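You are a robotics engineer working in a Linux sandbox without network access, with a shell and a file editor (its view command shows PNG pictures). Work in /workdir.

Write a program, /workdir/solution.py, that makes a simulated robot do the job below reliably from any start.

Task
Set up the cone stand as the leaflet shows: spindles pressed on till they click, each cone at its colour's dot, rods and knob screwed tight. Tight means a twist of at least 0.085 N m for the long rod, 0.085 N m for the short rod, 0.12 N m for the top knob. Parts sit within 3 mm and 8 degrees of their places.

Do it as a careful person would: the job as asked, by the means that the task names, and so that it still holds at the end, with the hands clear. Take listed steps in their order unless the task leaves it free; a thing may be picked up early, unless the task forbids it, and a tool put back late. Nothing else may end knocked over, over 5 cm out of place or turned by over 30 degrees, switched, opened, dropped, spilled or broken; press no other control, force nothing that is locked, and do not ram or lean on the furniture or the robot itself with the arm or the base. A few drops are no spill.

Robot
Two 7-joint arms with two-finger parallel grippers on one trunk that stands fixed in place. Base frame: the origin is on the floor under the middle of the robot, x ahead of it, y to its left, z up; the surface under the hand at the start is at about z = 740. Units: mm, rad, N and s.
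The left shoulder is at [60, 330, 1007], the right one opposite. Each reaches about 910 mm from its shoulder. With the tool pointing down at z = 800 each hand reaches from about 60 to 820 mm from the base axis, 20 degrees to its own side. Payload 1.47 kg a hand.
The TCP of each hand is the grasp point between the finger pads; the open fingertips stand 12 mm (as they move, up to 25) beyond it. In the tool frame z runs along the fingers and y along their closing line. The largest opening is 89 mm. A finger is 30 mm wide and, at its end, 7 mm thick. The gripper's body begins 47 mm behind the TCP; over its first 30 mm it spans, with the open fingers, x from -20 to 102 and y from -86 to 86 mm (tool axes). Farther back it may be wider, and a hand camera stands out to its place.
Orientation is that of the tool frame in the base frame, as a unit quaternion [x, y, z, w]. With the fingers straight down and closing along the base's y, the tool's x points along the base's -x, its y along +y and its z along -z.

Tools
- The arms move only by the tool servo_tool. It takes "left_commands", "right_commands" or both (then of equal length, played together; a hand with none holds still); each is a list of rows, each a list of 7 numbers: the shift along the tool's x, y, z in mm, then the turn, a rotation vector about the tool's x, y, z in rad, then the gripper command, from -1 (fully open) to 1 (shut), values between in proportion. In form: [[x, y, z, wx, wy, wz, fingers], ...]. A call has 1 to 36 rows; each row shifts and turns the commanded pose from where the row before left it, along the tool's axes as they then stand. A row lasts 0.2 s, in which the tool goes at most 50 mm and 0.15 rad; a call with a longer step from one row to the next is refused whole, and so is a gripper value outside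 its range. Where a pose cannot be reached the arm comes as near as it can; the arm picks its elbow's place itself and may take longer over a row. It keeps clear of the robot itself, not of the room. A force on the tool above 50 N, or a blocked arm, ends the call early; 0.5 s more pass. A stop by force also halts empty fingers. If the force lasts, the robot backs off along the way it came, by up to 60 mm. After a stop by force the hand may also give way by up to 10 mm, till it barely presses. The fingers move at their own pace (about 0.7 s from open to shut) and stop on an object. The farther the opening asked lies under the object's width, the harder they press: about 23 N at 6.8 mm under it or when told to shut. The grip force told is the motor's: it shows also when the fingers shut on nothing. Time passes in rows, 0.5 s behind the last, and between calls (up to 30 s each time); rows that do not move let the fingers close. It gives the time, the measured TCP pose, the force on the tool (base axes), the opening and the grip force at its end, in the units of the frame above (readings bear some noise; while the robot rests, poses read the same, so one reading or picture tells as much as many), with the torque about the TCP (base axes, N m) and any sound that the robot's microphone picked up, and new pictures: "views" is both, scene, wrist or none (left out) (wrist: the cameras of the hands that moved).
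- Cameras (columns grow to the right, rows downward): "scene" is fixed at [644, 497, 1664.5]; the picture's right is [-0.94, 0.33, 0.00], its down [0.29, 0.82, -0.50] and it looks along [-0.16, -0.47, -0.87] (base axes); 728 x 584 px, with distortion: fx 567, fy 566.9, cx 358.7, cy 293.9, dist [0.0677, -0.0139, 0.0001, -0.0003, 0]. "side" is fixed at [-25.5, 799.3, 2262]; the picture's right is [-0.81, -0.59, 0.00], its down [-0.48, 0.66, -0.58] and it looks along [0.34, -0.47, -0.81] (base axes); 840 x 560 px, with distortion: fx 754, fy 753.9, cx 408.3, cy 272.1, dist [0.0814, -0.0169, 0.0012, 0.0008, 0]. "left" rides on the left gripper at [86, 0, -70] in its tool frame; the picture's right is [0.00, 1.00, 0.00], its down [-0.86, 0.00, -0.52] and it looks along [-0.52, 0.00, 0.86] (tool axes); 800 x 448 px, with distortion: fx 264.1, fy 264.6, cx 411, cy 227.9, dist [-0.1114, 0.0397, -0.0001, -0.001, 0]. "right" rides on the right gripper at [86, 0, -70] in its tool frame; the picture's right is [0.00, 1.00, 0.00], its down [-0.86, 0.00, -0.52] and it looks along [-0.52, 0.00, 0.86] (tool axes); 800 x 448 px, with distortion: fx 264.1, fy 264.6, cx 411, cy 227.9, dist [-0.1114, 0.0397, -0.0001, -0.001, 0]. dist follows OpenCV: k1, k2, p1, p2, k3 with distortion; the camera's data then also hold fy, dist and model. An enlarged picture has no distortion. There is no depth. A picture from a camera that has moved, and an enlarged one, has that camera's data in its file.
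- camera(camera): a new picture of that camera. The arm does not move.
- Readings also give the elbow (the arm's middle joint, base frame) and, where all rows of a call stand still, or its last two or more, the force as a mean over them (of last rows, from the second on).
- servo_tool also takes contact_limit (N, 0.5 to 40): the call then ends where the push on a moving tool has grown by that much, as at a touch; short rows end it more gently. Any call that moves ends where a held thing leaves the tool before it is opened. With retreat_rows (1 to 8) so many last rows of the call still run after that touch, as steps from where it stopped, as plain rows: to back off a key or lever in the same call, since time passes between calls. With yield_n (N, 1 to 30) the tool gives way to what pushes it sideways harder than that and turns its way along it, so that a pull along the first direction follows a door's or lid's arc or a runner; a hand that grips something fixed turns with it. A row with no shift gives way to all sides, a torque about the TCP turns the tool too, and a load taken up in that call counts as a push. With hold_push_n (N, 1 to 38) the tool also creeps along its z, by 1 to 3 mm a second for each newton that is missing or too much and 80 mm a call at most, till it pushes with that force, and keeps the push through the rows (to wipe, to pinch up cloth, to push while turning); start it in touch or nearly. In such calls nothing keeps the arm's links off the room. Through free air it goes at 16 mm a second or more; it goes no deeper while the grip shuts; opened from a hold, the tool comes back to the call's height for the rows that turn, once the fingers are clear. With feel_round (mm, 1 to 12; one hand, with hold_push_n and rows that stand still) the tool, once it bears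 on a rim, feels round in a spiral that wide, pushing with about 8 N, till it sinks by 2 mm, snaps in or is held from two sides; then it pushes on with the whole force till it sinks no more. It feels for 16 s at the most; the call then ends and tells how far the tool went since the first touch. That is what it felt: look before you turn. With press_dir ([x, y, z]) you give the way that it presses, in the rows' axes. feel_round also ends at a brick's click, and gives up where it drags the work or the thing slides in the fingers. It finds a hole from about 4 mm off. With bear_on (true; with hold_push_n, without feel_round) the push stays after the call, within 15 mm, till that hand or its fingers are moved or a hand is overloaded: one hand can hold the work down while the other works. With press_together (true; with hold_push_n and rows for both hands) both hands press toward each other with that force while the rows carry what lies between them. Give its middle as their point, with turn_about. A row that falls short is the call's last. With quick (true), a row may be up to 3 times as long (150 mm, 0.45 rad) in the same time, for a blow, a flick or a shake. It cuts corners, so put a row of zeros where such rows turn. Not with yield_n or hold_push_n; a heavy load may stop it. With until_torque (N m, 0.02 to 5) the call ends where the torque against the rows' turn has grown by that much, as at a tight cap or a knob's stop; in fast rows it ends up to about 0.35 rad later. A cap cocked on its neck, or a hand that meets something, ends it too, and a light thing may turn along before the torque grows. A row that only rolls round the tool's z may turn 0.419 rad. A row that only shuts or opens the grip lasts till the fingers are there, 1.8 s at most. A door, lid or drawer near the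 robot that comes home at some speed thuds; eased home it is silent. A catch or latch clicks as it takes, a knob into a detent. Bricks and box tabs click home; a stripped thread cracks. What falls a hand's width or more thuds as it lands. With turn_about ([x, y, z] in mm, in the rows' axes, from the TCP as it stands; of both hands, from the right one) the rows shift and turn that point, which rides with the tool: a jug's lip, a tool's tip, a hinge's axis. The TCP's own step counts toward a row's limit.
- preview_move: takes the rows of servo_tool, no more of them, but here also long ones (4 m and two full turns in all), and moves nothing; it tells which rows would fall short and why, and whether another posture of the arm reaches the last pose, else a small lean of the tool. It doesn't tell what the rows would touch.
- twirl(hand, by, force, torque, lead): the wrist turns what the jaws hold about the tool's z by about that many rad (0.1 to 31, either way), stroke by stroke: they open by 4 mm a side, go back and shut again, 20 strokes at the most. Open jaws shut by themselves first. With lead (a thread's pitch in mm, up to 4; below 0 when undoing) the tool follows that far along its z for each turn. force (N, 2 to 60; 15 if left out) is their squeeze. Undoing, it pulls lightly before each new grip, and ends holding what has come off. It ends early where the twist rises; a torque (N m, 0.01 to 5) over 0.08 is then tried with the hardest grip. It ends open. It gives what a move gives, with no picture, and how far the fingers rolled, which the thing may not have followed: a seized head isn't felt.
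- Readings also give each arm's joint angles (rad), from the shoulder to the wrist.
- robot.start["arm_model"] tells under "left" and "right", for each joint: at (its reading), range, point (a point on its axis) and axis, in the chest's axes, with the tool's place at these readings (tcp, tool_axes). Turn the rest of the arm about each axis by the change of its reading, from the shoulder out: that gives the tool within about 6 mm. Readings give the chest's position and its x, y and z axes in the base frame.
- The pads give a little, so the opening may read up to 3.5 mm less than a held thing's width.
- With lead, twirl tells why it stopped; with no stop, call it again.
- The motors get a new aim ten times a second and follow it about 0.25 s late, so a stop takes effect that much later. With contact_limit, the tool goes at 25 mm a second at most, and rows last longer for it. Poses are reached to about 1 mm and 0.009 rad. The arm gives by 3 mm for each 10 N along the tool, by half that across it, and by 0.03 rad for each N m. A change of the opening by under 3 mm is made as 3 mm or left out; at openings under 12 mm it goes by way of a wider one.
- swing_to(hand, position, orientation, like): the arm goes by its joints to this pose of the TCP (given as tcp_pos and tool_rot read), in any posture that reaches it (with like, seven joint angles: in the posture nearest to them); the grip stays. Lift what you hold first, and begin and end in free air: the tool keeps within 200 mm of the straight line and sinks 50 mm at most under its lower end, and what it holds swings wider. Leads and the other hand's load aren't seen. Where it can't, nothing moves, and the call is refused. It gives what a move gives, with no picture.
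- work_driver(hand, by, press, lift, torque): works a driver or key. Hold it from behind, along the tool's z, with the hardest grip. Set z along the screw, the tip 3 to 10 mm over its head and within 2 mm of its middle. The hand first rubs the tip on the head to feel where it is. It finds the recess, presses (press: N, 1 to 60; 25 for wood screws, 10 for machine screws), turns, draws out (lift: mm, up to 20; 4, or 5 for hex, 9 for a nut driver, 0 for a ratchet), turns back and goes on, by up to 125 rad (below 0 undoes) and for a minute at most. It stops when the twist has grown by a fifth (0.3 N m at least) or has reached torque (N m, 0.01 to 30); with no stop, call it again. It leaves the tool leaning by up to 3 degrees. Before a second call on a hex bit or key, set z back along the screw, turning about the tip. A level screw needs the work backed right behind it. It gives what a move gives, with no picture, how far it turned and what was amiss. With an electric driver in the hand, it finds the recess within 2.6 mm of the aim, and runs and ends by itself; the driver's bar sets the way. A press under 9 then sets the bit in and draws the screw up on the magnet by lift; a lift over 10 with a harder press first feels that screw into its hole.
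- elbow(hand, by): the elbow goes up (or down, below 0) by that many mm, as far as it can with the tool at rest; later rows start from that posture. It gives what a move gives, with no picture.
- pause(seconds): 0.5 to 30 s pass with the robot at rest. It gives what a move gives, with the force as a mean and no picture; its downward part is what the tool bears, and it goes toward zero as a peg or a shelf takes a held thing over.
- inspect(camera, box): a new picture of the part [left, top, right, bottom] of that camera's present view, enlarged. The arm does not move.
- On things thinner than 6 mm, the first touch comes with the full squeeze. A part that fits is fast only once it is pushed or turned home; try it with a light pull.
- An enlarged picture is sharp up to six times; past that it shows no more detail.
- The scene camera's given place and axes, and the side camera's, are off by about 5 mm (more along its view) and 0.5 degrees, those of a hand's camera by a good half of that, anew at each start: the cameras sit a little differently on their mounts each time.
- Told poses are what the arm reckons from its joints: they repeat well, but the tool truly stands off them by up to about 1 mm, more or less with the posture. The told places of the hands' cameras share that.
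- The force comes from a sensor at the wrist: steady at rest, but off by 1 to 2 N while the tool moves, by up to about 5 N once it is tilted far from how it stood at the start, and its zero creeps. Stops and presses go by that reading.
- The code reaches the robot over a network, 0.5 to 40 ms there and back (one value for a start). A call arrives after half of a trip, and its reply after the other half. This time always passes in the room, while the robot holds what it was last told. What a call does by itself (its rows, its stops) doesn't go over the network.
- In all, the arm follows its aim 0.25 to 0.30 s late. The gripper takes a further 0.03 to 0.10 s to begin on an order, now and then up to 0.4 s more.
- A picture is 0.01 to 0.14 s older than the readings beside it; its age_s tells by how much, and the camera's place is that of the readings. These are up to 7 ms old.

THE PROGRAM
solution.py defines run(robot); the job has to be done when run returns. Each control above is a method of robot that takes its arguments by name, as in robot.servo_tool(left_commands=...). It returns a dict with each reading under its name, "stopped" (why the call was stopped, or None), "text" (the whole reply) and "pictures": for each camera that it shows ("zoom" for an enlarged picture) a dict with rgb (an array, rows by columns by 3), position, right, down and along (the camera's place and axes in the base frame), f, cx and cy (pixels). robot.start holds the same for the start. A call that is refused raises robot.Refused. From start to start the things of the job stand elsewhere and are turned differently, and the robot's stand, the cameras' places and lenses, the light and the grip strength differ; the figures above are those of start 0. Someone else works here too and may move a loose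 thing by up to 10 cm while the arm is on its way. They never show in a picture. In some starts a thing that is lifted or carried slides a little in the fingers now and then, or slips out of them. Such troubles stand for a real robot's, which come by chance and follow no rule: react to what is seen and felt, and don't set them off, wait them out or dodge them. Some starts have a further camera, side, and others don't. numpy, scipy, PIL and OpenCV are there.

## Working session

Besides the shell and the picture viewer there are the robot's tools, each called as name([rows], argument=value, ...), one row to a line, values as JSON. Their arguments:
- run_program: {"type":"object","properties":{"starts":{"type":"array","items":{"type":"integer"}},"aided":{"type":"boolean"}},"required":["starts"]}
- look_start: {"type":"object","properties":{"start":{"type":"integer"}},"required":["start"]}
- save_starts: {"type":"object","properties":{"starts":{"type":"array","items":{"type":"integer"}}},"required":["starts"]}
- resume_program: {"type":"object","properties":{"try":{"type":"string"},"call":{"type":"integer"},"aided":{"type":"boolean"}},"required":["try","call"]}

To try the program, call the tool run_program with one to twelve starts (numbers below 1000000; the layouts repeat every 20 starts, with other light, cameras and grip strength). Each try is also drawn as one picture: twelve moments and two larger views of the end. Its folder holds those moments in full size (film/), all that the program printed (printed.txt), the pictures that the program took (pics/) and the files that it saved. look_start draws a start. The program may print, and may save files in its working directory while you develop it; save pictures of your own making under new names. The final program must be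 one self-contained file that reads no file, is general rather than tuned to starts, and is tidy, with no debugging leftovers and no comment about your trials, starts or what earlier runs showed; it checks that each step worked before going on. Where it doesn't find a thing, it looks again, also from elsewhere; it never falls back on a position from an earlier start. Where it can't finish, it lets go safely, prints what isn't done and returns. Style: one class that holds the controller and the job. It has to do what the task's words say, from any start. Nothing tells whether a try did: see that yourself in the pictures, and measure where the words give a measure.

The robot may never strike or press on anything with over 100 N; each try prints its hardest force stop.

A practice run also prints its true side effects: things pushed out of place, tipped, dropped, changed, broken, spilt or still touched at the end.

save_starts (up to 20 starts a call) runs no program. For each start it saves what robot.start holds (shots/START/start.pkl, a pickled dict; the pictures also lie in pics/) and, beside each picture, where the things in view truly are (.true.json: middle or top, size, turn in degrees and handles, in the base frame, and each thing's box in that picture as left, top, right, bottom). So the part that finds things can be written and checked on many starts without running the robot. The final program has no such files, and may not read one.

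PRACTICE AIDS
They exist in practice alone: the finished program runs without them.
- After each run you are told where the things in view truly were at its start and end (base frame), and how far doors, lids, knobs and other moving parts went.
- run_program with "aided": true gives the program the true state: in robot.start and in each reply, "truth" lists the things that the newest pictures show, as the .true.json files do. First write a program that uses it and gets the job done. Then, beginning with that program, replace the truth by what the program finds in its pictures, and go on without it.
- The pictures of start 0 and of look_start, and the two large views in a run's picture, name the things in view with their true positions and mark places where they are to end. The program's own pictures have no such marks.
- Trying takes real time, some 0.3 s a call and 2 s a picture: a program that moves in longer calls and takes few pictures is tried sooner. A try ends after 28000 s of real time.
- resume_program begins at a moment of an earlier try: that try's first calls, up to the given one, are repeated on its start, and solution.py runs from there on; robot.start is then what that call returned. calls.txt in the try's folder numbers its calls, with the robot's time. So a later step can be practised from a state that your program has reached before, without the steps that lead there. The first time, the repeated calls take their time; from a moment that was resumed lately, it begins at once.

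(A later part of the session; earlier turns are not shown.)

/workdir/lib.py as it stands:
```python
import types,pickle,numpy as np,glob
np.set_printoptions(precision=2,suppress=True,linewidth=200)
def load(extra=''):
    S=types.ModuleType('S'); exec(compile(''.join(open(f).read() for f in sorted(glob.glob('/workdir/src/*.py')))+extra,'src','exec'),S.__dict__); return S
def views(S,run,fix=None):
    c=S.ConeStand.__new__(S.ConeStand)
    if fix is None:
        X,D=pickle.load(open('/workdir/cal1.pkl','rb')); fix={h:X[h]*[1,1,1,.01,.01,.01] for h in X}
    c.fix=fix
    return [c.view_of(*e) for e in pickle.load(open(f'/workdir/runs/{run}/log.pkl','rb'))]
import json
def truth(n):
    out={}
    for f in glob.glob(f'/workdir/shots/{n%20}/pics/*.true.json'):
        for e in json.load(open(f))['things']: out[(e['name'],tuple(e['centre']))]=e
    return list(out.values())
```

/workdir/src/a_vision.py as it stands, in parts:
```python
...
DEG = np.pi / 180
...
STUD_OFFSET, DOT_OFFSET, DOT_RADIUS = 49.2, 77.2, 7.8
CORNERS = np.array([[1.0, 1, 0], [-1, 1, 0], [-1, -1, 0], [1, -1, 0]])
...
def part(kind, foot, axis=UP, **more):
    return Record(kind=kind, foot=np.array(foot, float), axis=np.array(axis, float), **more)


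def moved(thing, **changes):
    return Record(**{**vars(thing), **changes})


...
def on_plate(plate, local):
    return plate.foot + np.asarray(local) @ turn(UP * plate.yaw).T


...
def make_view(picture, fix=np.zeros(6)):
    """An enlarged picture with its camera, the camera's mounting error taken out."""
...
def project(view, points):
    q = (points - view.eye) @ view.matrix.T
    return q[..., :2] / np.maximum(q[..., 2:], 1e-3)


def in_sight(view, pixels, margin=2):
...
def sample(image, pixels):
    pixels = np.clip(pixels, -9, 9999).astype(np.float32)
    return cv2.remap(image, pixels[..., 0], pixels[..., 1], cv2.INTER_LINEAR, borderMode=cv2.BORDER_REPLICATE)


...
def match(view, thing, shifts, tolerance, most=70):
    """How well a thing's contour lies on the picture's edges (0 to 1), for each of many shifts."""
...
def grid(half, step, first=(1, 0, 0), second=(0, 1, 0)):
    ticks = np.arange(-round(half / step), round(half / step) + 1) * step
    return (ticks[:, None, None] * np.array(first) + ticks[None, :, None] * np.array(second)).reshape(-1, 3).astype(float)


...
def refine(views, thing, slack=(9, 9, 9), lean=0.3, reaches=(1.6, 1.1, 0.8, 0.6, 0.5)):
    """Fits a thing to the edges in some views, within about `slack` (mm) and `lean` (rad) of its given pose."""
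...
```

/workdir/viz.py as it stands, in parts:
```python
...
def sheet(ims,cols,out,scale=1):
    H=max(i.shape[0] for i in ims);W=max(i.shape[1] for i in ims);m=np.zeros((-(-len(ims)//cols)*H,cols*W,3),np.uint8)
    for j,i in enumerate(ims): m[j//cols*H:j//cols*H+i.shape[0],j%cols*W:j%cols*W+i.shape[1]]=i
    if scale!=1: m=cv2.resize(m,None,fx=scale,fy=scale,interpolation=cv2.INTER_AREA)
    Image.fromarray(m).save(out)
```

```bash
cd /workdir; cat >> src/a_vision.py <<'E'


def best_fit(views, guesses, shifts, tolerance):
    """The best of some guessed poses, each tried at many shifts."""
    fits = []
    for guess in guesses:
        scores = np.mean([match(view, guess, shifts, tolerance) for view in views], axis=0)
        fits.append(moved(guess, foot=guess.foot + shifts[scores.argmax()], score=scores.max()))
    return max(fits, key=lambda fit: fit.score)


def search_plate(view, plate, half, yaws):
    """The plate within some distance and turn of where it was thought to be."""
    for step in (4.0, 1.0) if half > 15 else (1.0,):
        plate = best_fit([view], [moved(plate, yaw=plate.yaw + yaw) for yaw in yaws], grid(half, step), 0.7 * step)
        half, yaws = 5, np.arange(-3, 3.1, 0.75) * DEG
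    return plate


def seen_dots(view, plate):
    """The plate's dots that show clearly, by the number of their corner."""
    dots = (refine([view], part("dot", place), slack=(3, 3, 0.02), lean=0.001) for place in on_plate(plate, CORNERS * DOT_OFFSET))
    return {i: dot for i, dot in enumerate(dots) if dot.score > 0.75}


def mounting_error(views, plate):
    """From several views of the plate's dots: the camera's mounting error, the plate's pose and the misfit."""
    sightings = []
    for view in views:
        dots = seen_dots(view, search_plate(view, plate, 14, np.arange(-3, 3.1, 0.75) * DEG))
        if len(dots) >= 2:
            sightings.append((view, list(dots), project(view, np.array([dot.foot for dot in dots.values()]))))

    def misfit(x):
        places = on_plate(moved(plate, foot=x[6:9], yaw=x[9] / 100), CORNERS * DOT_OFFSET)
        rows = [(project(make_view(view.picture, x[:6] / [1, 1, 1, 100, 100, 100]), places[corners]) - pixels).ravel()
                * np.linalg.norm(view.eye - plate.foot) / view.f for view, corners, pixels in sightings]
        return np.concatenate(rows + [x[:6] * [0.1, 0.1, 0.1, 0.4, 0.4, 0.4], [(x[8] - plate.foot[2]) * 0.1]])

    fit = least_squares(misfit, np.r_[np.zeros(6), plate.foot, plate.yaw * 100], loss="soft_l1", f_scale=0.4)
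    error = np.sqrt(np.mean(fit.fun[:-7] ** 2)) if len(sightings) >= 4 else np.inf
    return fit.x[:6] / [1, 1, 1, 100, 100, 100], moved(plate, foot=fit.x[6:9], yaw=fit.x[9] / 100), error
E
cat > t6.py <<'E'
import lib,viz,sys,pickle,glob,time,numpy as np
S=lib.load(); Z={h:np.zeros(6) for h in S.SIDES}
for run in sorted(glob.glob('runs/01[67]*')):
    run=run[5:]; V=lib.views(S,run,Z); tags,tr=pickle.load(open(f'runs/{run}/tags.pkl','rb')); t=time.time()
    b=[e for e in tr if 'base' in e['name']][0]
    p=S.search_plate(V[0],S.part('plate',[560,0,754],yaw=0),260,np.arange(-45,45,5)*S.DEG); s0=p.score; t1=time.time()-t
    out={}; line=f'{run:12} {s0:.2f} {p.foot[:2]-b["centre"][:2]} {t1:.1f}s'
    for h in S.SIDES:
        fix,q,e=S.mounting_error([v for v,g in zip(V,tags) if g=='cal' and v.hand==h],p); out[h]=fix
        line+=f' | {fix[:3]} {fix[3:]*57.3} {q.foot-[*b["centre"][:2],754]} {e:.2f}'
    print(line,f'{time.time()-t:.1f}s'); pickle.dump((out,q.foot,q.yaw),open(f'runs/{run}/cal.pkl','wb'))
E
OMP_NUM_THREADS=1 python3 t6.py
```

```text
016_start0   0.96 [1. 4.] 0.5s | [-2.33 -2.06 -5.08] [0.32 0.15 0.08] [ 0.58  0.29 -0.26] 0.27 | [ 3.03  0.01 -5.51] [0.07 0.03 0.13] [ 0.4  -0.13 -0.05] 0.13 1.7s
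016_start12  0.96 [ 4. -5.] 0.5s | [ 2.18 -0.1   1.67] [-0.28 -0.36 -0.26] [0.07 1.19 0.88] 0.21 | [-3.35 -1.86  5.72] [ 0.04 -0.03  0.07] [-1.15  1.29 -0.15] 0.22 1.6s
016_start2   0.98 [6. 2.] 0.5s | [-1.86 -2.78 -0.62] [-0.33  0.18  0.03] [ 0.01 -0.24  0.07] 0.19 | [ 1.49 -1.63 -4.56] [-0.25  0.1  -0.35] [-0.33 -0.35 -0.23] 0.14 1.4s
016_start3   0.98 [-1. -2.] 0.3s | [ 1.75  0.71 -2.73] [-0.04 -0.1   0.08] [-0.01  0.68 -0.74] 0.39 | [-0.23 -0.23 -1.93] [0.03 0.13 0.11] [ 0.24  0.24 -0.49] 0.14 1.4s
016_start4   0.99 [0. 2.] 0.6s | [-2.14 -0.46  1.78] [-0.05  0.07 -0.04] [-0.03 -0.71 -0.15] 0.15 | [2.91 2.04 1.47] [0.28 0.21 0.18] [-0.16 -0.17 -0.29] 0.09 1.7s
016_start5   0.99 [1. 1.] 0.5s | [-1.22 -1.74  0.77] [0.23 0.09 0.11] [ 1.91 -1.08  0.29] 0.20 | [ 1.62 -1.12 -0.28] [-0.17  0.15  0.24] [ 1.03 -1.11 -0.18] 0.15 1.8s
016_start6   0.99 [-1.  3.] 0.5s | [-1.3  -0.26 -0.55] [0.06 0.02 0.3 ] [-0.73 -0.01 -0.15] 0.32 | [0.91 0.35 7.16] [ 0.03  0.1  -0.04] [ 0.17 -0.32 -0.3 ] 0.27 1.6s
016_start7   0.99 [ 3. -2.] 0.5s | [ 2.43 -1.13 -1.74] [0.06 0.   0.11] [1.05 0.38 0.81] 0.26 | [0.89 4.   0.03] [0.04 0.18 0.03] [-0.36 -0.45  0.58] 0.41 1.5s
016_start8   0.99 [-1. -3.] 0.5s | [ 2.74  1.96 -1.01] [-0.07 -0.09  0.06] [-0.02  0.13  0.41] 0.14 | [ 4.44 -0.61 -8.59] [-0.21 -0.49 -0.12] [-0.09  0.44  0.04] 0.08 1.5s
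016_start9   0.96 [5. 1.] 0.5s | [-1.1  -0.51 -7.79] [-0.16  0.11  0.09] [-0.8  -0.77  1.05] 0.13 | [ 2.61 -0.78 -0.76] [-0.2   0.02 -0.14] [-0.05 -0.64 -0.04] 0.21 1.6s
017_start10  0.99 [0. 1.] 0.5s | [ 0.76  0.77 -0.04] [ 0.05 -0.08  0.04] [-1.14 -0.19 -0.24] 0.21 | [ 0.59 -1.09  1.63] [0.03 0.25 0.12] [ 0.04  1.4  -0.37] 0.28 1.6s
017_start4   0.99 [-1. -2.] 0.4s | [-2.75 -0.38  1.8 ] [-0.08 -0.03 -0.05] [ 0.08 -0.61 -0.  ] 0.06 | [3.02 1.97 1.56] [0.29 0.26 0.07] [-0.23 -0.08 -0.39] 0.17 1.2s
```

```bash
cd /workdir; cat >> lib.py <<'E'
def survey(S,run):
    fix,foot,yaw=pickle.load(open(f'/workdir/runs/{run}/cal.pkl','rb')); V=views(S,run,fix); tags,tr=pickle.load(open(f'/workdir/runs/{run}/tags.pkl','rb'))
    return [v for v,g in zip(V,tags) if g=='survey'],S.part('plate',foot,yaw=yaw),tr
E
cat > t7.py <<'E'
import lib,viz,sys,pickle,glob,time,cv2,numpy as np
S=lib.load(); ims=[]
for run in sorted(glob.glob('runs/01[67]*'))[1:]:
    V,p,tr=lib.survey(S,run[5:])
    X,Y=np.meshgrid(np.arange(330,-330,-3.),np.arange(660,-760,-3.),indexing='ij'); G=p.foot+np.dstack([X,Y,0*X-6])
    R=[];C=[]
    for v in V:
        px=S.project(v,G); ok=S.in_sight(v,px); c=S.sample(v.rgb,px).astype(np.float32); r=c[...,2]/(c[...,0]+1); r[~ok]=np.nan; R.append(r); c[~ok]=np.nan; C.append(c)
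    import warnings; warnings.simplefilter('ignore')
    m=np.nanmin(R,0); col=np.nan_to_num(np.nanmedian(C,0)).astype(np.uint8)
    im=cv2.applyColorMap(np.uint8(np.clip((np.nan_to_num(m)-.3)/.9,0,1)*255),cv2.COLORMAP_TURBO)[...,::-1]
    ims+=[col,im] if len(ims)<2 else [im]
    print(run,np.histogram(m[np.isfinite(m)],np.arange(.3,1.3,.05))[0]//100)
viz.sheet(ims,3,'pics/a.png')
E
OMP_NUM_THREADS=1 python3 t7.py
```

```text
runs/016_start12 [ 17   7   6  12 172 284 139  17   7   6  31  76  43  95  39   0   0   0   0]
runs/016_start2 [  7   6  16 179 267  87  48  28  30  57  85  66  73   6   0   0   0   0   0]
runs/016_start3 [ 17   5   6   6 106 320 174  27   8   4  10  44  81  33 102  12   0   0   0]
runs/016_start4 [ 16  10   7  73 185 114  97 113  39  17  55  52  72  21   6  48   3   0   0]
runs/016_start5 [ 14   6   5  17 197 252 140  23   6   8  58  54  46  73  53   2   0   0   0]
runs/016_start6 [ 12   7   5  49 254 195  67  28  20  34  51  52  98  70   2   0   0   0   0]
runs/016_start7 [ 12   7   6  80 205 114  92  71  33  38  57  66 102  23  31  22   0   0   0]
runs/016_start8 [  8   6   5  68 364 178  19   9   5  13  56 108  98  23   0   0   0   0   0]
runs/016_start9 [ 16   7   6  17 188 243 119  53  13   5  17  58  90  59  68   0   0   0   0]
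runs/017_start10 [ 15   6   6   7 157 306 112  41   6   5  25  76  60  75  58   1   0   0   0]
runs/017_start4 [ 16  11   7  81 199 112  92 114  39  17  75  55  68  23   6  48   2   0   0]
```

```bash
cd /workdir && ls && cat src/a_vision.py
```

```text
__pycache__
cal.py
cal1.pkl
dev.py
devtail.py
e1.py
e2.py
e3.py
e4.py
lib.py
mk.sh
mont.py
pics
runs
shapefit.py
shots
solution.py
src
start0
t0.py
t1.py
t2.py
t3.py
t4.py
t5.py
t6.py
t7.py
viz.py
"""Sets up the thread cone stand: spindles, pads, holders, rods, cones, guide ring and knob.

Lengths are in mm and angles in rad, in the robot's base frame unless said otherwise.
A round part's pose is the middle of its foot and the direction of its axis.
"""
from types import SimpleNamespace as Record

import cv2
import numpy as np
from scipy.ndimage import gaussian_filter1d
from scipy.optimize import least_squares
from scipy.spatial.transform import Rotation

UP = np.array([0.0, 0.0, 1.0])
DEG = np.pi / 180

# ---------------------------------------------------------------- the kit

PLATE_HALF, PLATE_CORNER, PLATE_THICK = 90.0, 12.0, 14.0
STUD_OFFSET, DOT_OFFSET, DOT_RADIUS = 49.2, 77.2, 7.8
CORNERS = np.array([[1.0, 1, 0], [-1, 1, 0], [-1, -1, 0], [1, -1, 0]])
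COLOURS = ("green", "yellow", "red", "blue")
TRAY_FLOOR, TRAY_RIM = 6.0, 11.0
RING_RADIUS, RING_WIRE = 68.4, 1.6

# Profiles as (radius, height, edge that shows from every side), from the foot's axis round to the top's.
PROFILES = {
    "spindle": [(3.1, 8, 0), (3.1, 0.8, 1), (3.9, 0, 0), (7.3, 0, 0), (8, 0.7, 1), (8, 11.3, 1), (7.3, 12, 0),
                (4, 12, 0), (4, 56.5, 0), (2.7, 58, 1), (0, 58, 0)],
    "pad": [(8.7, 4, 0), (8.7, 0, 0), (25.2, 0, 0), (26, 0.8, 0), (26, 8.2, 0), (25.2, 9, 0), (8.9, 9, 1), (8.7, 4, 0)],
    "holder": [(4.4, 20, 0), (4.4, 0, 1), (16.7, 0, 0), (12.7, 34, 0), (4.4, 34, 1), (4.4, 20, 0)],
    "long rod": [(3, 8, 0), (3, 0, 1), (8.4, 0, 0), (9, 0.6, 0), (9, 94.5, 1), (8.5, 95, 0), (3, 95, 0),
                 (3, 103.8, 0), (1.9, 105, 0), (0, 105, 0)],
    "short rod": [(3, 8, 0), (3, 0, 0), (8.4, 0, 0), (9, 0.6, 0), (9, 62.2, 0), (8.5, 62.8, 0), (3, 62.8, 1),
                  (3, 87.8, 0), (1.9, 89, 1), (0, 89, 0)],
    "cone": [(20, 20, 0), (23, 0, 1), (25, 0, 0), (25, 3, 0), (24.6, 4.6, 1), (17, 85.7, 0), (10.5, 85.7, 1),
             (9.3, 94, 0), (7.9, 94, 1), (7.9, 80, 0)],
    "ring": [(3.4, 9, 0), (3.4, 0, 1), (10.4, 0, 0), (11, 0.6, 0), (11, 17.4, 1), (10.4, 18, 0), (4.2, 18, 1), (3.4, 17, 0)],
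    "knob": [(3, 5, 0), (3, 0, 1), (9.5, 0, 0), (9.5, 6.2, 0), (14, 6.2, 0), (14, 15.8, 0), (12.1, 18, 1), (0, 18, 0)],
}


def unit(v):
    return v / np.linalg.norm(v, axis=-1, keepdims=True)


def turn(vector):
    return Rotation.from_rotvec(np.array(vector, float)).as_matrix()


def turn_vector(matrix):
    return Rotation.from_matrix(matrix).as_rotvec()


def swing(a, b):
    """The least turn that takes direction a to direction b."""
    cross = np.cross(a, b)
    size = np.linalg.norm(cross)
    return np.eye(3) if size < 1e-9 else turn(cross / size * np.arctan2(size, a @ b))


def heading(yaw):
    return np.array([np.cos(yaw), np.sin(yaw), 0.0])


def angle(a, b):
    return float(np.arccos(np.clip(unit(a) @ unit(b), -1, 1)))


def wrapped(a, period=2 * np.pi):
    return (a + period / 2) % period - period / 2


def build_shape(profile):
    """Samples a profile's circles and flanks once, so that contours are quick to draw."""
    points = np.array(profile, float)
    steps = np.diff(points[:, :2], axis=0)
    normals = unit(np.c_[steps[:, 1], -steps[:, 0]])
    circles, flanks = [], []
    for i in range(1, len(points) - 1):
        r, h, marked = points[i]
        convex = steps[i - 1, 0] * steps[i, 1] - steps[i - 1, 1] * steps[i, 0] > 0
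        count = int(np.clip(r * 3.2, 16, 56))
        if convex or marked:
            circles += [(r, h, t, marked, *normals[i - 1], *normals[i])
                        for t in (np.arange(count) + 0.5) * 2 * np.pi / count]
        if steps[i, 1] > 4:
            count = int(np.clip(steps[i, 1] / 2.2, 4, 22))
            flanks += [(*(points[i, :2] + w * steps[i]), side, steps[i, 0] / steps[i, 1])
                       for w in (np.arange(count) + 0.5) / count for side in (1, -1)]
    rising = np.flatnonzero(steps[:, 1] > 0)
    outer = np.concatenate([points[i:i + 2, :2] + [[0, 1e-4], [0, 0]] for i in rising])
    return Record(circles=np.array(circles).T, flanks=np.array(flanks).T, radii=outer[:, 0], heights=outer[:, 1],
                  length=outer[-1, 1], radius=outer[:, 0].max())


SHAPES = {kind: build_shape(profile) for kind, profile in PROFILES.items()}


def radius_at(kind, height):
    return np.interp(height, SHAPES[kind].heights, SHAPES[kind].radii, left=0, right=0)


def part(kind, foot, axis=UP, **more):
    return Record(kind=kind, foot=np.array(foot, float), axis=np.array(axis, float), **more)


def moved(thing, **changes):
    return Record(**{**vars(thing), **changes})


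def point_on(thing, height):
    return thing.foot + np.multiply.outer(height, thing.axis)


def middle(thing):
    return point_on(thing, SHAPES[thing.kind].length / 2 if thing.kind in SHAPES else 0)


def on_plate(plate, local):
    return plate.foot + np.asarray(local) @ turn(UP * plate.yaw).T


def circle(radius, count):
    t = (np.arange(count) + 0.5) * 2 * np.pi / count
    out = np.c_[np.cos(t), np.sin(t), 0 * t]
    return radius * out, np.cross(UP, out)


def plate_contour(plate, eye):
    """The plate's dots, and those of its top edges that face away from the eye."""
    rim, along = circle(DOT_RADIUS, 20)
    points, tangents = [rim + c * DOT_OFFSET for c in CORNERS], [along] * 4
    local_eye = turn(UP * plate.yaw).T @ (eye - plate.foot)
    for out in map(heading, np.arange(4) * np.pi / 2):
        if local_eye @ out < PLATE_HALF - 10:
            side = np.cross(UP, out)
            points.append(out * (PLATE_HALF - 0.3) + np.outer(np.linspace(-66, 66, 6), side))
            tangents.append(np.tile(side, (6, 1)))
    return on_plate(plate, np.vstack(points)), np.vstack(tangents) @ turn(UP * plate.yaw).T


def contour(thing, eye):
    """Points and tangents of the edges that a thing shows to an eye."""
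    if thing.kind == "plate":
        return plate_contour(thing, eye)
    if thing.kind == "dot":
        rim, along = circle(DOT_RADIUS, 32)
        return thing.foot + rim, along
    shape = SHAPES[thing.kind]
    high = (eye - thing.foot) @ thing.axis
    toward = eye - thing.foot - high * thing.axis + [1e-6, 2e-6, 3e-6]
    away = np.linalg.norm(toward)
    frame = np.array([toward / away, np.cross(thing.axis, toward / away), thing.axis])
    r, h, t, marked, r1, h1, r2, h2 = shape.circles
    before, after = (nr * (away * np.cos(t) - r) + nh * (high - h) > 0 for nr, nh in ((r1, h1), (r2, h2)))
    shown = (before != after) | (before & (marked > 0))
    r, h, t = r[shown], h[shown], t[shown]
    points, tangents = [np.c_[r * np.cos(t), r * np.sin(t), h]], [np.c_[-np.sin(t), np.cos(t), 0 * t]]
    r, h, side, slope = shape.flanks
    cos = (r + slope * (high - h)) / away
    sin = side * np.sqrt(np.maximum(1 - cos ** 2, 0))
    points.append(np.c_[r * cos, r * sin, h][abs(cos) < 1])
    tangents.append(np.c_[slope * cos, slope * sin, 1 + 0 * h][abs(cos) < 1])
    if thing.kind == "ring":
        for radius in (RING_RADIUS - RING_WIRE, RING_RADIUS + RING_WIRE):
            rim, along = circle(radius, 24)
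            points.append(rim + UP * RING_WIRE)
            tangents.append(along)
    points, tangents = np.vstack(points), np.vstack(tangents)
    rays = points[:, None] + unit([away, 0, high] - points)[:, None] * np.geomspace(1.5, shape.length + 20, 18)[:, None]
    hidden = (np.hypot(rays[..., 0], rays[..., 1]) < radius_at(thing.kind, rays[..., 2]) - 0.2).any(axis=1)
    return thing.foot + points[~hidden] @ frame, unit(tangents[~hidden]) @ frame


# ---------------------------------------------------------------- pictures

def make_view(picture, fix=np.zeros(6)):
    """An enlarged picture with its camera, the camera's mounting error taken out."""
    u, _, v = np.linalg.svd(np.array([picture["right"], picture["down"], picture["along"]], float))
    axes = turn(fix[3:]) @ u @ v
    lens = np.array([[picture["f"], 0, picture["cx"] - 0.5], [0, picture["f"], picture["cy"] - 0.5], [0, 0, 1]])
    return Record(picture=picture, rgb=np.ascontiguousarray(picture["rgb"]), f=picture["f"], matrix=lens @ axes,
                  eye=np.array(picture["position"], float) + (u @ v).T @ fix[:3], edges={}, blind=None, smooth=None)


def project(view, points):
    q = (points - view.eye) @ view.matrix.T
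    return q[..., :2] / np.maximum(q[..., 2:], 1e-3)


def in_sight(view, pixels, margin=2):
    rows, columns = view.rgb.shape[:2]
    inside = ((pixels >= margin) & (pixels < [columns - margin, rows - margin])).all(axis=-1)
    if view.blind is not None:
        at = np.where(inside[..., None], pixels, 0).astype(int)
        inside &= view.blind[at[..., 1], at[..., 0]] == 0
    return inside


def sample(image, pixels):
    pixels = np.clip(pixels, -9, 9999).astype(np.float32)
    return cv2.remap(image, pixels[..., 0], pixels[..., 1], cv2.INTER_LINEAR, borderMode=cv2.BORDER_REPLICATE)


def colour_at(view, points):
    """The median colour at those of some points that are in sight, or None."""
    pixels = project(view, points)
    pixels = pixels[in_sight(view, pixels)]
    return np.median(sample(view.rgb, pixels[None])[0], axis=0) if len(pixels) >= 0.3 * len(points) else None


def colour_name(rgb):
    if rgb is None or rgb.max() - rgb.min() < 0.2 * rgb.max() + 5:
        return None
    hue = cv2.cvtColor(np.float32([[rgb]]) / 255, cv2.COLOR_RGB2HSV)[0, 0, 0]
    return "red" if hue < 20 or hue > 320 else "yellow" if hue < 75 else "green" if hue < 180 else "blue"


def edge_maps(view, reach):
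    """For eight directions, how clear an edge runs that way within some pixels of each pixel."""
    reach = int(round(reach))
    if None not in view.edges:
        image = cv2.GaussianBlur(np.sqrt(view.rgb.astype(np.float32) + 12) * 22, (0, 0), 0.9)
        gx, gy = (cv2.Sobel(image, cv2.CV_32F, *order, scale=1 / 8) for order in ((1, 0), (0, 1)))
        xx, yy, xy = (cv2.GaussianBlur((a * b).mean(axis=2), (0, 0), 0.8) for a, b in ((gx, gx), (gy, gy), (gx, gy)))
        power = np.hypot(xx - yy, 2 * xy) + 1e-6
        strength = np.sqrt(power)
        strength = np.maximum(strength - 0.8 * cv2.blur(np.minimum(strength, 3), (15, 15)), 0)
        clear = strength ** 2 / (strength ** 2 + 2.0 ** 2) * 255
        cos, sin = (xx - yy) / power, 2 * xy / power
        view.edges[None] = [(clear * np.clip((cos * np.float32(np.cos(t)) + sin * np.float32(np.sin(t)) - 0.6) / 0.3, 0, 1))
                            .astype(np.uint8) for t in np.arange(8) * np.pi / 4]
    if reach not in view.edges:
        disc = cv2.getStructuringElement(cv2.MORPH_ELLIPSE, (2 * reach + 1,) * 2)
        maps = np.array([cv2.addWeighted(cv2.dilate(m, disc), 0.8, m, 0.2, 0) for m in view.edges[None]])
        maps[:, [0, -1]] = maps[:, :, [0, -1]] = 60
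        if view.blind is not None:
            maps[:, view.blind > 0] = 60
        view.edges[reach] = maps
    return view.edges[reach]


def image_normals(view, points, tangents):
    pixels = project(view, points)
    along = unit(project(view, points + 0.1 * tangents) - pixels + 1e-9)
    return pixels, along[:, ::-1] * [1, -1]


def match(view, thing, shifts, tolerance, most=70):
    """How well a thing's contour lies on the picture's edges (0 to 1), for each of many shifts."""
    points, tangents = contour(thing, view.eye)
    some = np.linspace(0, len(points) - 1, min(most, len(points))).astype(int)
    _, normals = image_normals(view, points[some], tangents[some])
    maps = edge_maps(view, tolerance * view.f / (50 * round(np.linalg.norm(thing.foot - view.eye) / 50 + 0.5)))
    way = np.round(np.arctan2(normals[:, 1], normals[:, 0]) * 8 / np.pi).astype(np.int32) % 8
    a = ((points[some] - view.eye) @ view.matrix.T).astype(np.float32)
    b = (shifts @ view.matrix.T).astype(np.float32)
    depth = np.maximum(a[:, 2] + b[:, 2:], 1)
    columns = np.clip((a[:, 0] + b[:, :1]) / depth + 0.5, 0, maps.shape[2] - 1).astype(np.int32)
    rows = np.clip((a[:, 1] + b[:, 1:2]) / depth + 0.5, 0, maps.shape[1] - 1).astype(np.int32)
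    return maps.ravel().take((way * maps.shape[1] + rows) * maps.shape[2] + columns).mean(axis=1) / 255


def grid(half, step, first=(1, 0, 0), second=(0, 1, 0)):
    ticks = np.arange(-round(half / step), round(half / step) + 1) * step
    return (ticks[:, None, None] * np.array(first) + ticks[None, :, None] * np.array(second)).reshape(-1, 3).astype(float)


def edge_offsets(view, thing, reach):
    """Contour points in sight, their plane normals, and how far (mm) the nearest clear edge is from each."""
    points, tangents = contour(thing, view.eye)
    pixels, normals = image_normals(view, points, tangents)
    seen = in_sight(view, pixels, 3)
    total = len(points)
    points, tangents, pixels, normals = points[seen], tangents[seen], pixels[seen], normals[seen]
    if len(points) < 6:
        return points[:0], points[:0], np.zeros(0), np.zeros(0), total
    if view.smooth is None:
        view.smooth = np.sqrt(view.rgb.astype(np.float32) + 12) * 22
    planes = unit(np.cross(tangents, points - view.eye))
    scale = ((project(view, points + 0.1 * planes) - pixels) * normals).sum(axis=1) * 10
    span = max(2.0, reach * np.median(abs(scale)))
    steps = np.arange(-span - 4, span + 4.1, 0.5)
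    line = pixels[:, None] + normals[:, None] * steps[:, None]
    profile = sum(sample(view.smooth, line + k * normals[:, None, ::-1] * [1, -1]) for k in (-1.5, 0, 1.5)) / 3
    slope = np.sqrt(((gaussian_filter1d(profile, 1.6, axis=1, order=1) * 2) ** 2).mean(axis=2))
    peak = (slope >= np.roll(slope, 1, 1)) & (slope > np.roll(slope, -1, 1)) & (abs(steps) <= span)
    clear = slope ** 2 / (slope ** 2 + 3.0 ** 2) * peak
    i, j = np.arange(len(points)), (clear * np.exp(-(steps / span) ** 2)).argmax(axis=1)
    a, b, c = slope[i, j - 1], slope[i, j], slope[i, j + 1]
    offsets = steps[j] + 0.25 * np.clip((a - c) / np.minimum(a - 2 * b + c, -1e-6), -1, 1)
    return points, planes, offsets / scale, clear[i, j], total


def refine(views, thing, slack=(9, 9, 9), lean=0.3, reaches=(1.6, 1.1, 0.8, 0.6, 0.5)):
    """Fits a thing to the edges in some views, within about `slack` (mm) and `lean` (rad) of its given pose."""
    stiff = np.diag(0.5 / np.r_[slack, lean, lean, 1.0 if thing.kind == "plate" else lean] ** 2)
    change = np.zeros(6)
    for reach in reaches:
        centre = middle(thing)
        points, planes, offsets, clear = (np.concatenate(column) for column in
                                          zip(*[edge_offsets(view, thing, reach)[:4] for view in views]))
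        rows = np.c_[planes, np.cross(points - centre, planes)]
        step = np.zeros(6)
        for _ in range(4):
            weights = clear / (1 + ((offsets - rows @ step) / (reach * 0.4)) ** 2)
            step = np.linalg.solve(rows.T * weights @ rows + stiff, rows.T * weights @ offsets - stiff @ change)
        change += step
        if thing.kind == "plate":
            thing = moved(thing, foot=thing.foot + step[:3], yaw=thing.yaw + step[5])
        else:
            spin = turn(step[3:])
            thing = moved(thing, foot=centre + step[:3] + spin @ (thing.foot - centre), axis=spin @ thing.axis)
    return moved(thing, score=min(support(view, thing) for view in views))


def support(view, thing):
    """The share of a thing's contour that lies on clear edges."""
    allowed = 0.45 + 0.5 * np.linalg.norm(thing.foot - view.eye) / view.f
    _, _, offsets, clear, total = edge_offsets(view, thing, 1.3 * allowed)
    return float((np.minimum(clear / 0.4, 1) * (abs(offsets) < allowed)).sum() / max(len(clear), 0.6 * total, 1))


def best_fit(views, guesses, shifts, tolerance):
    """The best of some guessed poses, each tried at many shifts."""
    fits = []
    for guess in guesses:
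        scores = np.mean([match(view, guess, shifts, tolerance) for view in views], axis=0)
        fits.append(moved(guess, foot=guess.foot + shifts[scores.argmax()], score=scores.max()))
    return max(fits, key=lambda fit: fit.score)


def search_plate(view, plate, half, yaws):
    """The plate within some distance and turn of where it was thought to be."""
    for step in (4.0, 1.0) if half > 15 else (1.0,):
        plate = best_fit([view], [moved(plate, yaw=plate.yaw + yaw) for yaw in yaws], grid(half, step), 0.7 * step)
        half, yaws = 5, np.arange(-3, 3.1, 0.75) * DEG
    return plate


def seen_dots(view, plate):
    """The plate's dots that show clearly, by the number of their corner."""
    dots = (refine([view], part("dot", place), slack=(3, 3, 0.02), lean=0.001) for place in on_plate(plate, CORNERS * DOT_OFFSET))
    return {i: dot for i, dot in enumerate(dots) if dot.score > 0.75}


def mounting_error(views, plate):
    """From several views of the plate's dots: the camera's mounting error, the plate's pose and the misfit."""
    sightings = []
    for view in views:
        dots = seen_dots(view, search_plate(view, plate, 14, np.arange(-3, 3.1, 0.75) * DEG))
        if len(dots) >= 2:
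            sightings.append((view, list(dots), project(view, np.array([dot.foot for dot in dots.values()]))))

    def misfit(x):
        places = on_plate(moved(plate, foot=x[6:9], yaw=x[9] / 100), CORNERS * DOT_OFFSET)
        rows = [(project(make_view(view.picture, x[:6] / [1, 1, 1, 100, 100, 100]), places[corners]) - pixels).ravel()
                * np.linalg.norm(view.eye - plate.foot) / view.f for view, corners, pixels in sightings]
        return np.concatenate(rows + [x[:6] * [0.1, 0.1, 0.1, 0.4, 0.4, 0.4], [(x[8] - plate.foot[2]) * 0.1]])

    fit = least_squares(misfit, np.r_[np.zeros(6), plate.foot, plate.yaw * 100], loss="soft_l1", f_scale=0.4)
    error = np.sqrt(np.mean(fit.fun[:-7] ** 2)) if len(sightings) >= 4 else np.inf
    return fit.x[:6] / [1, 1, 1, 100, 100, 100], moved(plate, foot=fit.x[6:9], yaw=fit.x[9] / 100), error
```

```bash
cd /workdir && cat src/b_arm.py src/c_base.py devtail.py mk.sh
```

```text
# ---------------------------------------------------------------- the arms

SIDES = {"left": 1, "right": -1}
OTHER = {"left": "right", "right": "left"}
FULL_OPENING = 88.7
CAMERA_PLACE = np.array([86.0, 0, -70])
CAMERA_AXES = np.array([[0, 1, 0], [-0.8549, 0, -0.5188], [-0.5188, 0, 0.8549]])
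ARM_SPAN, WRIST_LENGTH, WRIST_OFFSET = 648.8, 247.0, 76.0


def shoulder(hand):
    return np.array([60.0, 330.0 * SIDES[hand], 1007.0])


def tool_down(yaw, lean=0.0):
    """Fingers down, the camera looking toward `yaw`; a lean swings the fingers that way too."""
    return turn(UP * yaw) @ turn([0, -lean, 0]) @ np.diag([-1.0, 1, -1])


def tip_length(opening):
    """How far the fingertips stand beyond the TCP."""
    return np.sqrt(55.0 ** 2 - (opening / 2 - 8.15) ** 2) - 29.7


def neutral_frame(hand, position, z):
    """The tool's axes with the last joint about in the middle of its range."""
    out = unit((position - 150 * z - shoulder(hand)) * [1, 1, 0]) + 0.4 * UP
    x = unit(out - (out @ z) * z)
    return np.c_[x, np.cross(z, x), z]


def roll_of(hand, position, axes):
    """About how far the last joint is from its middle; the arm's own side has more room."""
    x = neutral_frame(hand, position, axes[:, 2]).T @ axes[:, 0]
    bias = SIDES[hand] * 15 * DEG
    return wrapped(np.arctan2(x[1], x[0]) - bias) + bias


def spare_reach(hand, position, axes):
    z = axes[:, 2]
    span = position - WRIST_LENGTH * z - shoulder(hand)
    return ARM_SPAN - np.hypot(span @ z, np.linalg.norm(span - (span @ z) * z) - WRIST_OFFSET)


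def gripper_boxes(opening):
    """The gripper as boxes (low corner, high corner) in the tool frame."""
    tip, half = tip_length(opening), opening / 2
    boxes = [((-20, -38, -80), (20, 38, -47)), ((-38, -42, -250), (38, 42, -80)), ((-62, -26, -135), (-30, 26, -80))]
    for width, inner, outer, low, high in ((15, 0, 7, 0, 16), (15, 0, 13, 16, 36), (13, 3, 22, 36, 48), (13, 0, 36, 48, 72)):
        boxes += [((-width, half + inner, tip - high), (width, half + outer, tip - low)),
                  ((-width, -half - outer, tip - high), (width, -half - inner, tip - low))]
    return np.array(boxes + [((30, -8, -135), (72, 8, -78)), ((70, -16, -100), (106, 16, -53))], float)


def box_corners(boxes):
    picks = np.array(np.meshgrid([0, 1], [0, 1], [0, 1])).reshape(3, -1).T
    return boxes[:, picks, np.arange(3)]


class ConeStand:
    """The controller and the job."""

    def __init__(self, robot):
        self.robot = robot
        self.now = dict(robot.start)
        self.lens = {hand: robot.start["pictures"][hand] for hand in SIDES}
        self.fix = {hand: np.zeros(6) for hand in SIDES}
        self.jaws = {hand: -1.0 for hand in SIDES}
        self.aim = {hand: self.pose(hand) for hand in SIDES}

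    # ------------------------------------------------------------ moving

    def call(self, tool, **arguments):
        reply = getattr(self.robot, tool)(**arguments)
        self.now.update(reply)
        return reply

    def pose(self, hand):
        return np.array(self.now[hand + "_tcp_pos"], float), Rotation.from_quat(self.now[hand + "_tool_rot"]).as_matrix()

    def opening(self, hand):
        return self.now[hand + "_opening"]

    def force(self, hand):
        return np.array(self.now[hand + "_ft_force"], float)

    def rows_through(self, hand, stops, step):
        """Rows through some poses; the wrist turns the way round that keeps its last joint in range."""
        position, axes = self.aim[hand]
        joint = -SIDES[hand] * self.now[hand + "_joint angles"][6]
        roll = joint + wrapped(roll_of(hand, position, axes) - joint)
        rows = []
        for goal, goal_axes in stops:
            goal_roll = roll_of(hand, goal, goal_axes)
            if abs(wrapped(goal_roll - roll)) < 0.3 and abs(roll + wrapped(goal_roll - roll)) < 3.5:
                goal_roll = roll + wrapped(goal_roll - roll)
            start, z = position, axes[:, 2]
            tilt = turn_vector(swing(z, goal_axes[:, 2]))
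            count = max(1, int(np.ceil(np.linalg.norm(goal - start) / step)))
            while True:
                shares = np.arange(1, count + 1) / count
                places = [start + w * (goal - start) for w in shares]
                frames = [neutral_frame(hand, p, turn(w * tilt) @ z) @ turn(UP * (roll + w * (goal_roll - roll)))
                          for p, w in zip(places, shares)]
                turns = [turn_vector(a.T @ b) for a, b in zip([axes] + frames, frames)]
                excess = np.linalg.norm(turns, axis=1).max() / 0.145
                if excess <= 1:
                    break
                count = int(np.ceil(count * excess))
            for place, frame, rotation in zip(places, frames, turns):
                rows.append([*map(float, axes.T @ (place - position)), *map(float, rotation), self.jaws[hand]])
                position, axes = place, frame
            roll = goal_roll
        return rows

    def still(self, hand, count):
        return [[0.0] * 6 + [self.jaws[hand]] for _ in range(count)]

    def servo(self, hand, rows, **options):
        for first in range(0, len(rows), 36):
            batch = rows[first:first + 36]
            reply = self.call("servo_tool", views="none", **{hand + "_commands": batch}, **options)
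            self.follow_aim(hand, batch, bool(reply["stopped"]) or "hold_push_n" in options)
            if reply["stopped"]:
                break
        return reply

    def follow_aim(self, hand, rows, broken_off):
        """Keeps track of the commanded pose, which the tool only follows to within its joints' play."""
        position, axes = self.aim[hand]
        path = [(position, axes)]
        for row in rows:
            position, axes = position + axes @ row[:3], axes @ turn(row[3:6])
            path.append((position, axes))
        told, told_axes = self.pose(hand)
        if broken_off:
            position, axes = min(path, key=lambda p: np.linalg.norm(p[0] - told) + 200 * np.linalg.norm(p[1] - told_axes))
            way = path[-1][0] - path[0][0]
            way = unit(way) if np.linalg.norm(way) > 0.1 else axes[:, 2]
            position = position + way * (way @ (told - position))
        off, off_turn = told - position, turn_vector(told_axes @ axes.T)
        share = 0.3 if np.linalg.norm(path[-1][0] - path[0][0]) > 25 else 0.0
        self.aim[hand] = (position + off * (1 if np.linalg.norm(off) > 3 else share),
                          turn(off_turn * (1 if np.linalg.norm(off_turn) > 0.02 else share / 3)) @ axes)

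    def move(self, hand, position, axes=None, step=40.0, rest=0, **options):
        axes = self.aim[hand][1] if axes is None else axes
        rows = self.rows_through(hand, [(np.array(position, float), axes)], step)
        return self.servo(hand, rows + self.still(hand, rest), **options)

    def set_jaws(self, hand, opening):
        self.jaws[hand] = float(np.clip(1 - 2 * opening / FULL_OPENING, -1, 1))

    def grip(self, hand, opening=0.0):
        self.set_jaws(hand, opening)
        return self.servo(hand, self.still(hand, 1))

    # ------------------------------------------------------------ looking

    def look(self, hand, points, margin=12):
        """An enlarged picture of some points, from where the hand now is."""
        position, axes = self.pose(hand)
        lens = self.lens[hand]
        size = np.array(lens["rgb"].shape[1::-1])
        q = ((np.reshape(points, (-1, 3)) - position) @ axes - CAMERA_PLACE) @ CAMERA_AXES.T
        flat = np.clip(q[:, :2] / np.maximum(q[:, 2:], 1), -1.5, 1.5)
        square = (flat ** 2).sum(axis=1, keepdims=True)
        pixels = flat * (1 + lens["dist"][0] * square + lens["dist"][1] * square ** 2) * lens["f"] + [lens["cx"], lens["cy"]]
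        half = size / 2 * np.clip(((np.ptp(pixels, axis=0) + 2 * margin) / size).max(), 1 / 5.5, 1)
        centre = np.clip((pixels.min(axis=0) + pixels.max(axis=0)) / 2, half, size - half)
        box = [float(v) for v in np.r_[centre - half, centre + half]]
        return self.view_of(hand, self.call("inspect", camera=hand, box=box)["pictures"]["zoom"], self.opening(hand))

    def view_of(self, hand, picture, opening):
        """A hand camera's picture, with the tool's pose and the pixels that its own gripper covers."""
        view = make_view(picture, self.fix[hand])
        view.hand, view.opening = hand, opening
        view.axes = Rotation.from_matrix(np.c_[picture["right"], picture["down"], picture["along"]] @ CAMERA_AXES).as_matrix()
        view.position = picture["position"] - view.axes @ CAMERA_PLACE
        view.blind = np.zeros(view.rgb.shape[:2], np.uint8)
        for corners in box_corners(gripper_boxes(opening)[np.r_[0, 3:11]]):
            pixels = np.clip(project(view, view.position + corners @ view.axes.T), -3e4, 3e4)
            cv2.fillConvexPoly(view.blind, cv2.convexHull(pixels.astype(np.int32)), 1)
        return view


import pickle,time
np.set_printoptions(precision=2,suppress=True,linewidth=200)
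class Dev(ConeStand):
    def __init__(s,robot):
        st=robot.start
        if 'left' not in st.get('pictures',{}) or 'right' not in st['pictures'] or 'dist' not in st['pictures']['left']:
            st=dict(st); st['pictures']=pickle.load(open('/workdir/shots/1/start.pkl','rb'))['pictures']
        s.robot=robot; s.now=dict(st); s.lens={h:st['pictures'][h] for h in SIDES}; s.n=0; s.log=[]
        s.jaws={h:1.0 if st[h+'_grip_force']>5 else float(np.clip(1-2*st[h+'_opening']/88.7,-1,1)) for h in SIDES}
        s.aim={h:s.pose(h) for h in SIDES}
        X,D=pickle.load(open('/workdir/cal1.pkl','rb')); s.fix={h:X[h]*[1,1,1,.01,.01,.01] for h in X}
        s.plate=part('plate',[503.62,-32.06,753.8],yaw=np.arctan2(D[0,1]-D[3,1],D[0,0]-D[3,0]))
    def call(s,tool,**k):
        t=time.time(); r=super().call(tool,**k); s.n+=1
        if tool not in('inspect','camera'):
            hs=[h for h in SIDES if h+'_commands' in k or k.get('hand')==h]
            for h in hs:
                if tool=='preview_move': print(s.n,'preview',r['text']); continue
                ex=[l for l in r['text'].split('\n') if l and not l.startswith(('left_','right_','clock','chest')) and 'joints allow' not in l]
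                print(s.n,tool[:5],h[0],r[h+'_tcp_pos'],'F',r[h+'_ft_force'],'T',r[h+'_ft_torque'],'o',r[h+'_opening'],r[h+'_grip_force'],'t',r['clock'],f'rt {time.time()-t:.1f}',*ex)
        return r
    def look(s,*a,**k):
        v=super().look(*a,**k); s.log.append((v.hand,v.picture,v.opening)); return v
    def shot(s,cam,P,half=60):
        c=pickle.load(open('/workdir/shots/1/start.pkl','rb'))['pictures'][cam]; u=project(make_view(c),np.array(P,float))
        u=np.clip(u,half,np.array(c['rgb'].shape[1::-1])-half)
        s.call('inspect',camera=cam,box=[float(x) for x in(u[0]-half,u[1]-half*.8,u[0]+half,u[1]+half*.8)])
    def save(s): pickle.dump(s.log,open('log.pkl','wb'))
    def pick(s,h,th,yaw,gh,o,hover=50):
        R=tool_down(yaw); L=SHAPES[th.kind].length; w=2*radius_at(th.kind,gh+1); s.set_jaws(h,o)
        g=point_on(th,gh+tip_length(w)); s.move(h,point_on(th,L+hover+25)-heading(yaw)*10,R,rest=1)
        r=max(SHAPES[th.kind].radius,10); box=np.array([point_on(th,z)+c*r for z in(0,L) for c in CORNERS])
        v=s.look(h,box); G=grid(6,.5); th=moved(th,foot=th.foot+G[match(v,th,G,.5).argmax()]); th=refine([v],th,slack=(5,5,.5),lean=.003); print('found',th)
        g=point_on(th,gh+tip_length(w)); s.move(h,point_on(th,L+30),R); s.move(h,g,R,step=10); s.grip(h)
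        p,Q=s.pose(h); print('expected in hand',Q.T@(th.foot-p)); s.held=moved(th,foot=Q.T@(th.foot-p)*[1,0,1],axis=-UP)
    def inhand(s,h):
        p,Q=s.pose(h); th=moved(s.held,foot=p+Q@s.held.foot,axis=Q@s.held.axis); L=SHAPES[th.kind].length; r=max(SHAPES[th.kind].radius,10)
        v=s.look(h,np.array([point_on(th,z)+c*r for z in(0,L) for c in CORNERS]))
        G=grid(4,.4,Q[:,0],Q[:,2]); th=moved(th,foot=th.foot+G[match(v,th,G,.4).argmax()]); th=refine([v],th,slack=(3,3,3),lean=.05)
        print('in hand',v.axes.T@(th.foot-v.position),v.axes.T@th.axis*57.3,th.score)
    def put(s,h,P,yaw,start,end,limit=4):
        R=tool_down(yaw); s.move(h,P+UP*(start+20)-R@s.held.foot,R); s.inhand(h)
        s.move(h,P+UP*start-R@s.held.foot,R,step=10); r=s.move(h,P+UP*end-R@s.held.foot,R,step=3,contact_limit=limit)
        p,Q=s.pose(h); print('foot at',p+Q@s.held.foot-P)
    def up(s,h,z): p=s.aim[h][0].copy(); p[2]=z; s.move(h,p)
#!/bin/bash
# usage: mk.sh exp.py  -> solution.py = core + experiment
cd /workdir; cat src/a_vision.py src/b_arm.py src/c_base.py devtail.py $1 > solution.py; python3 -m py_compile solution.py
```

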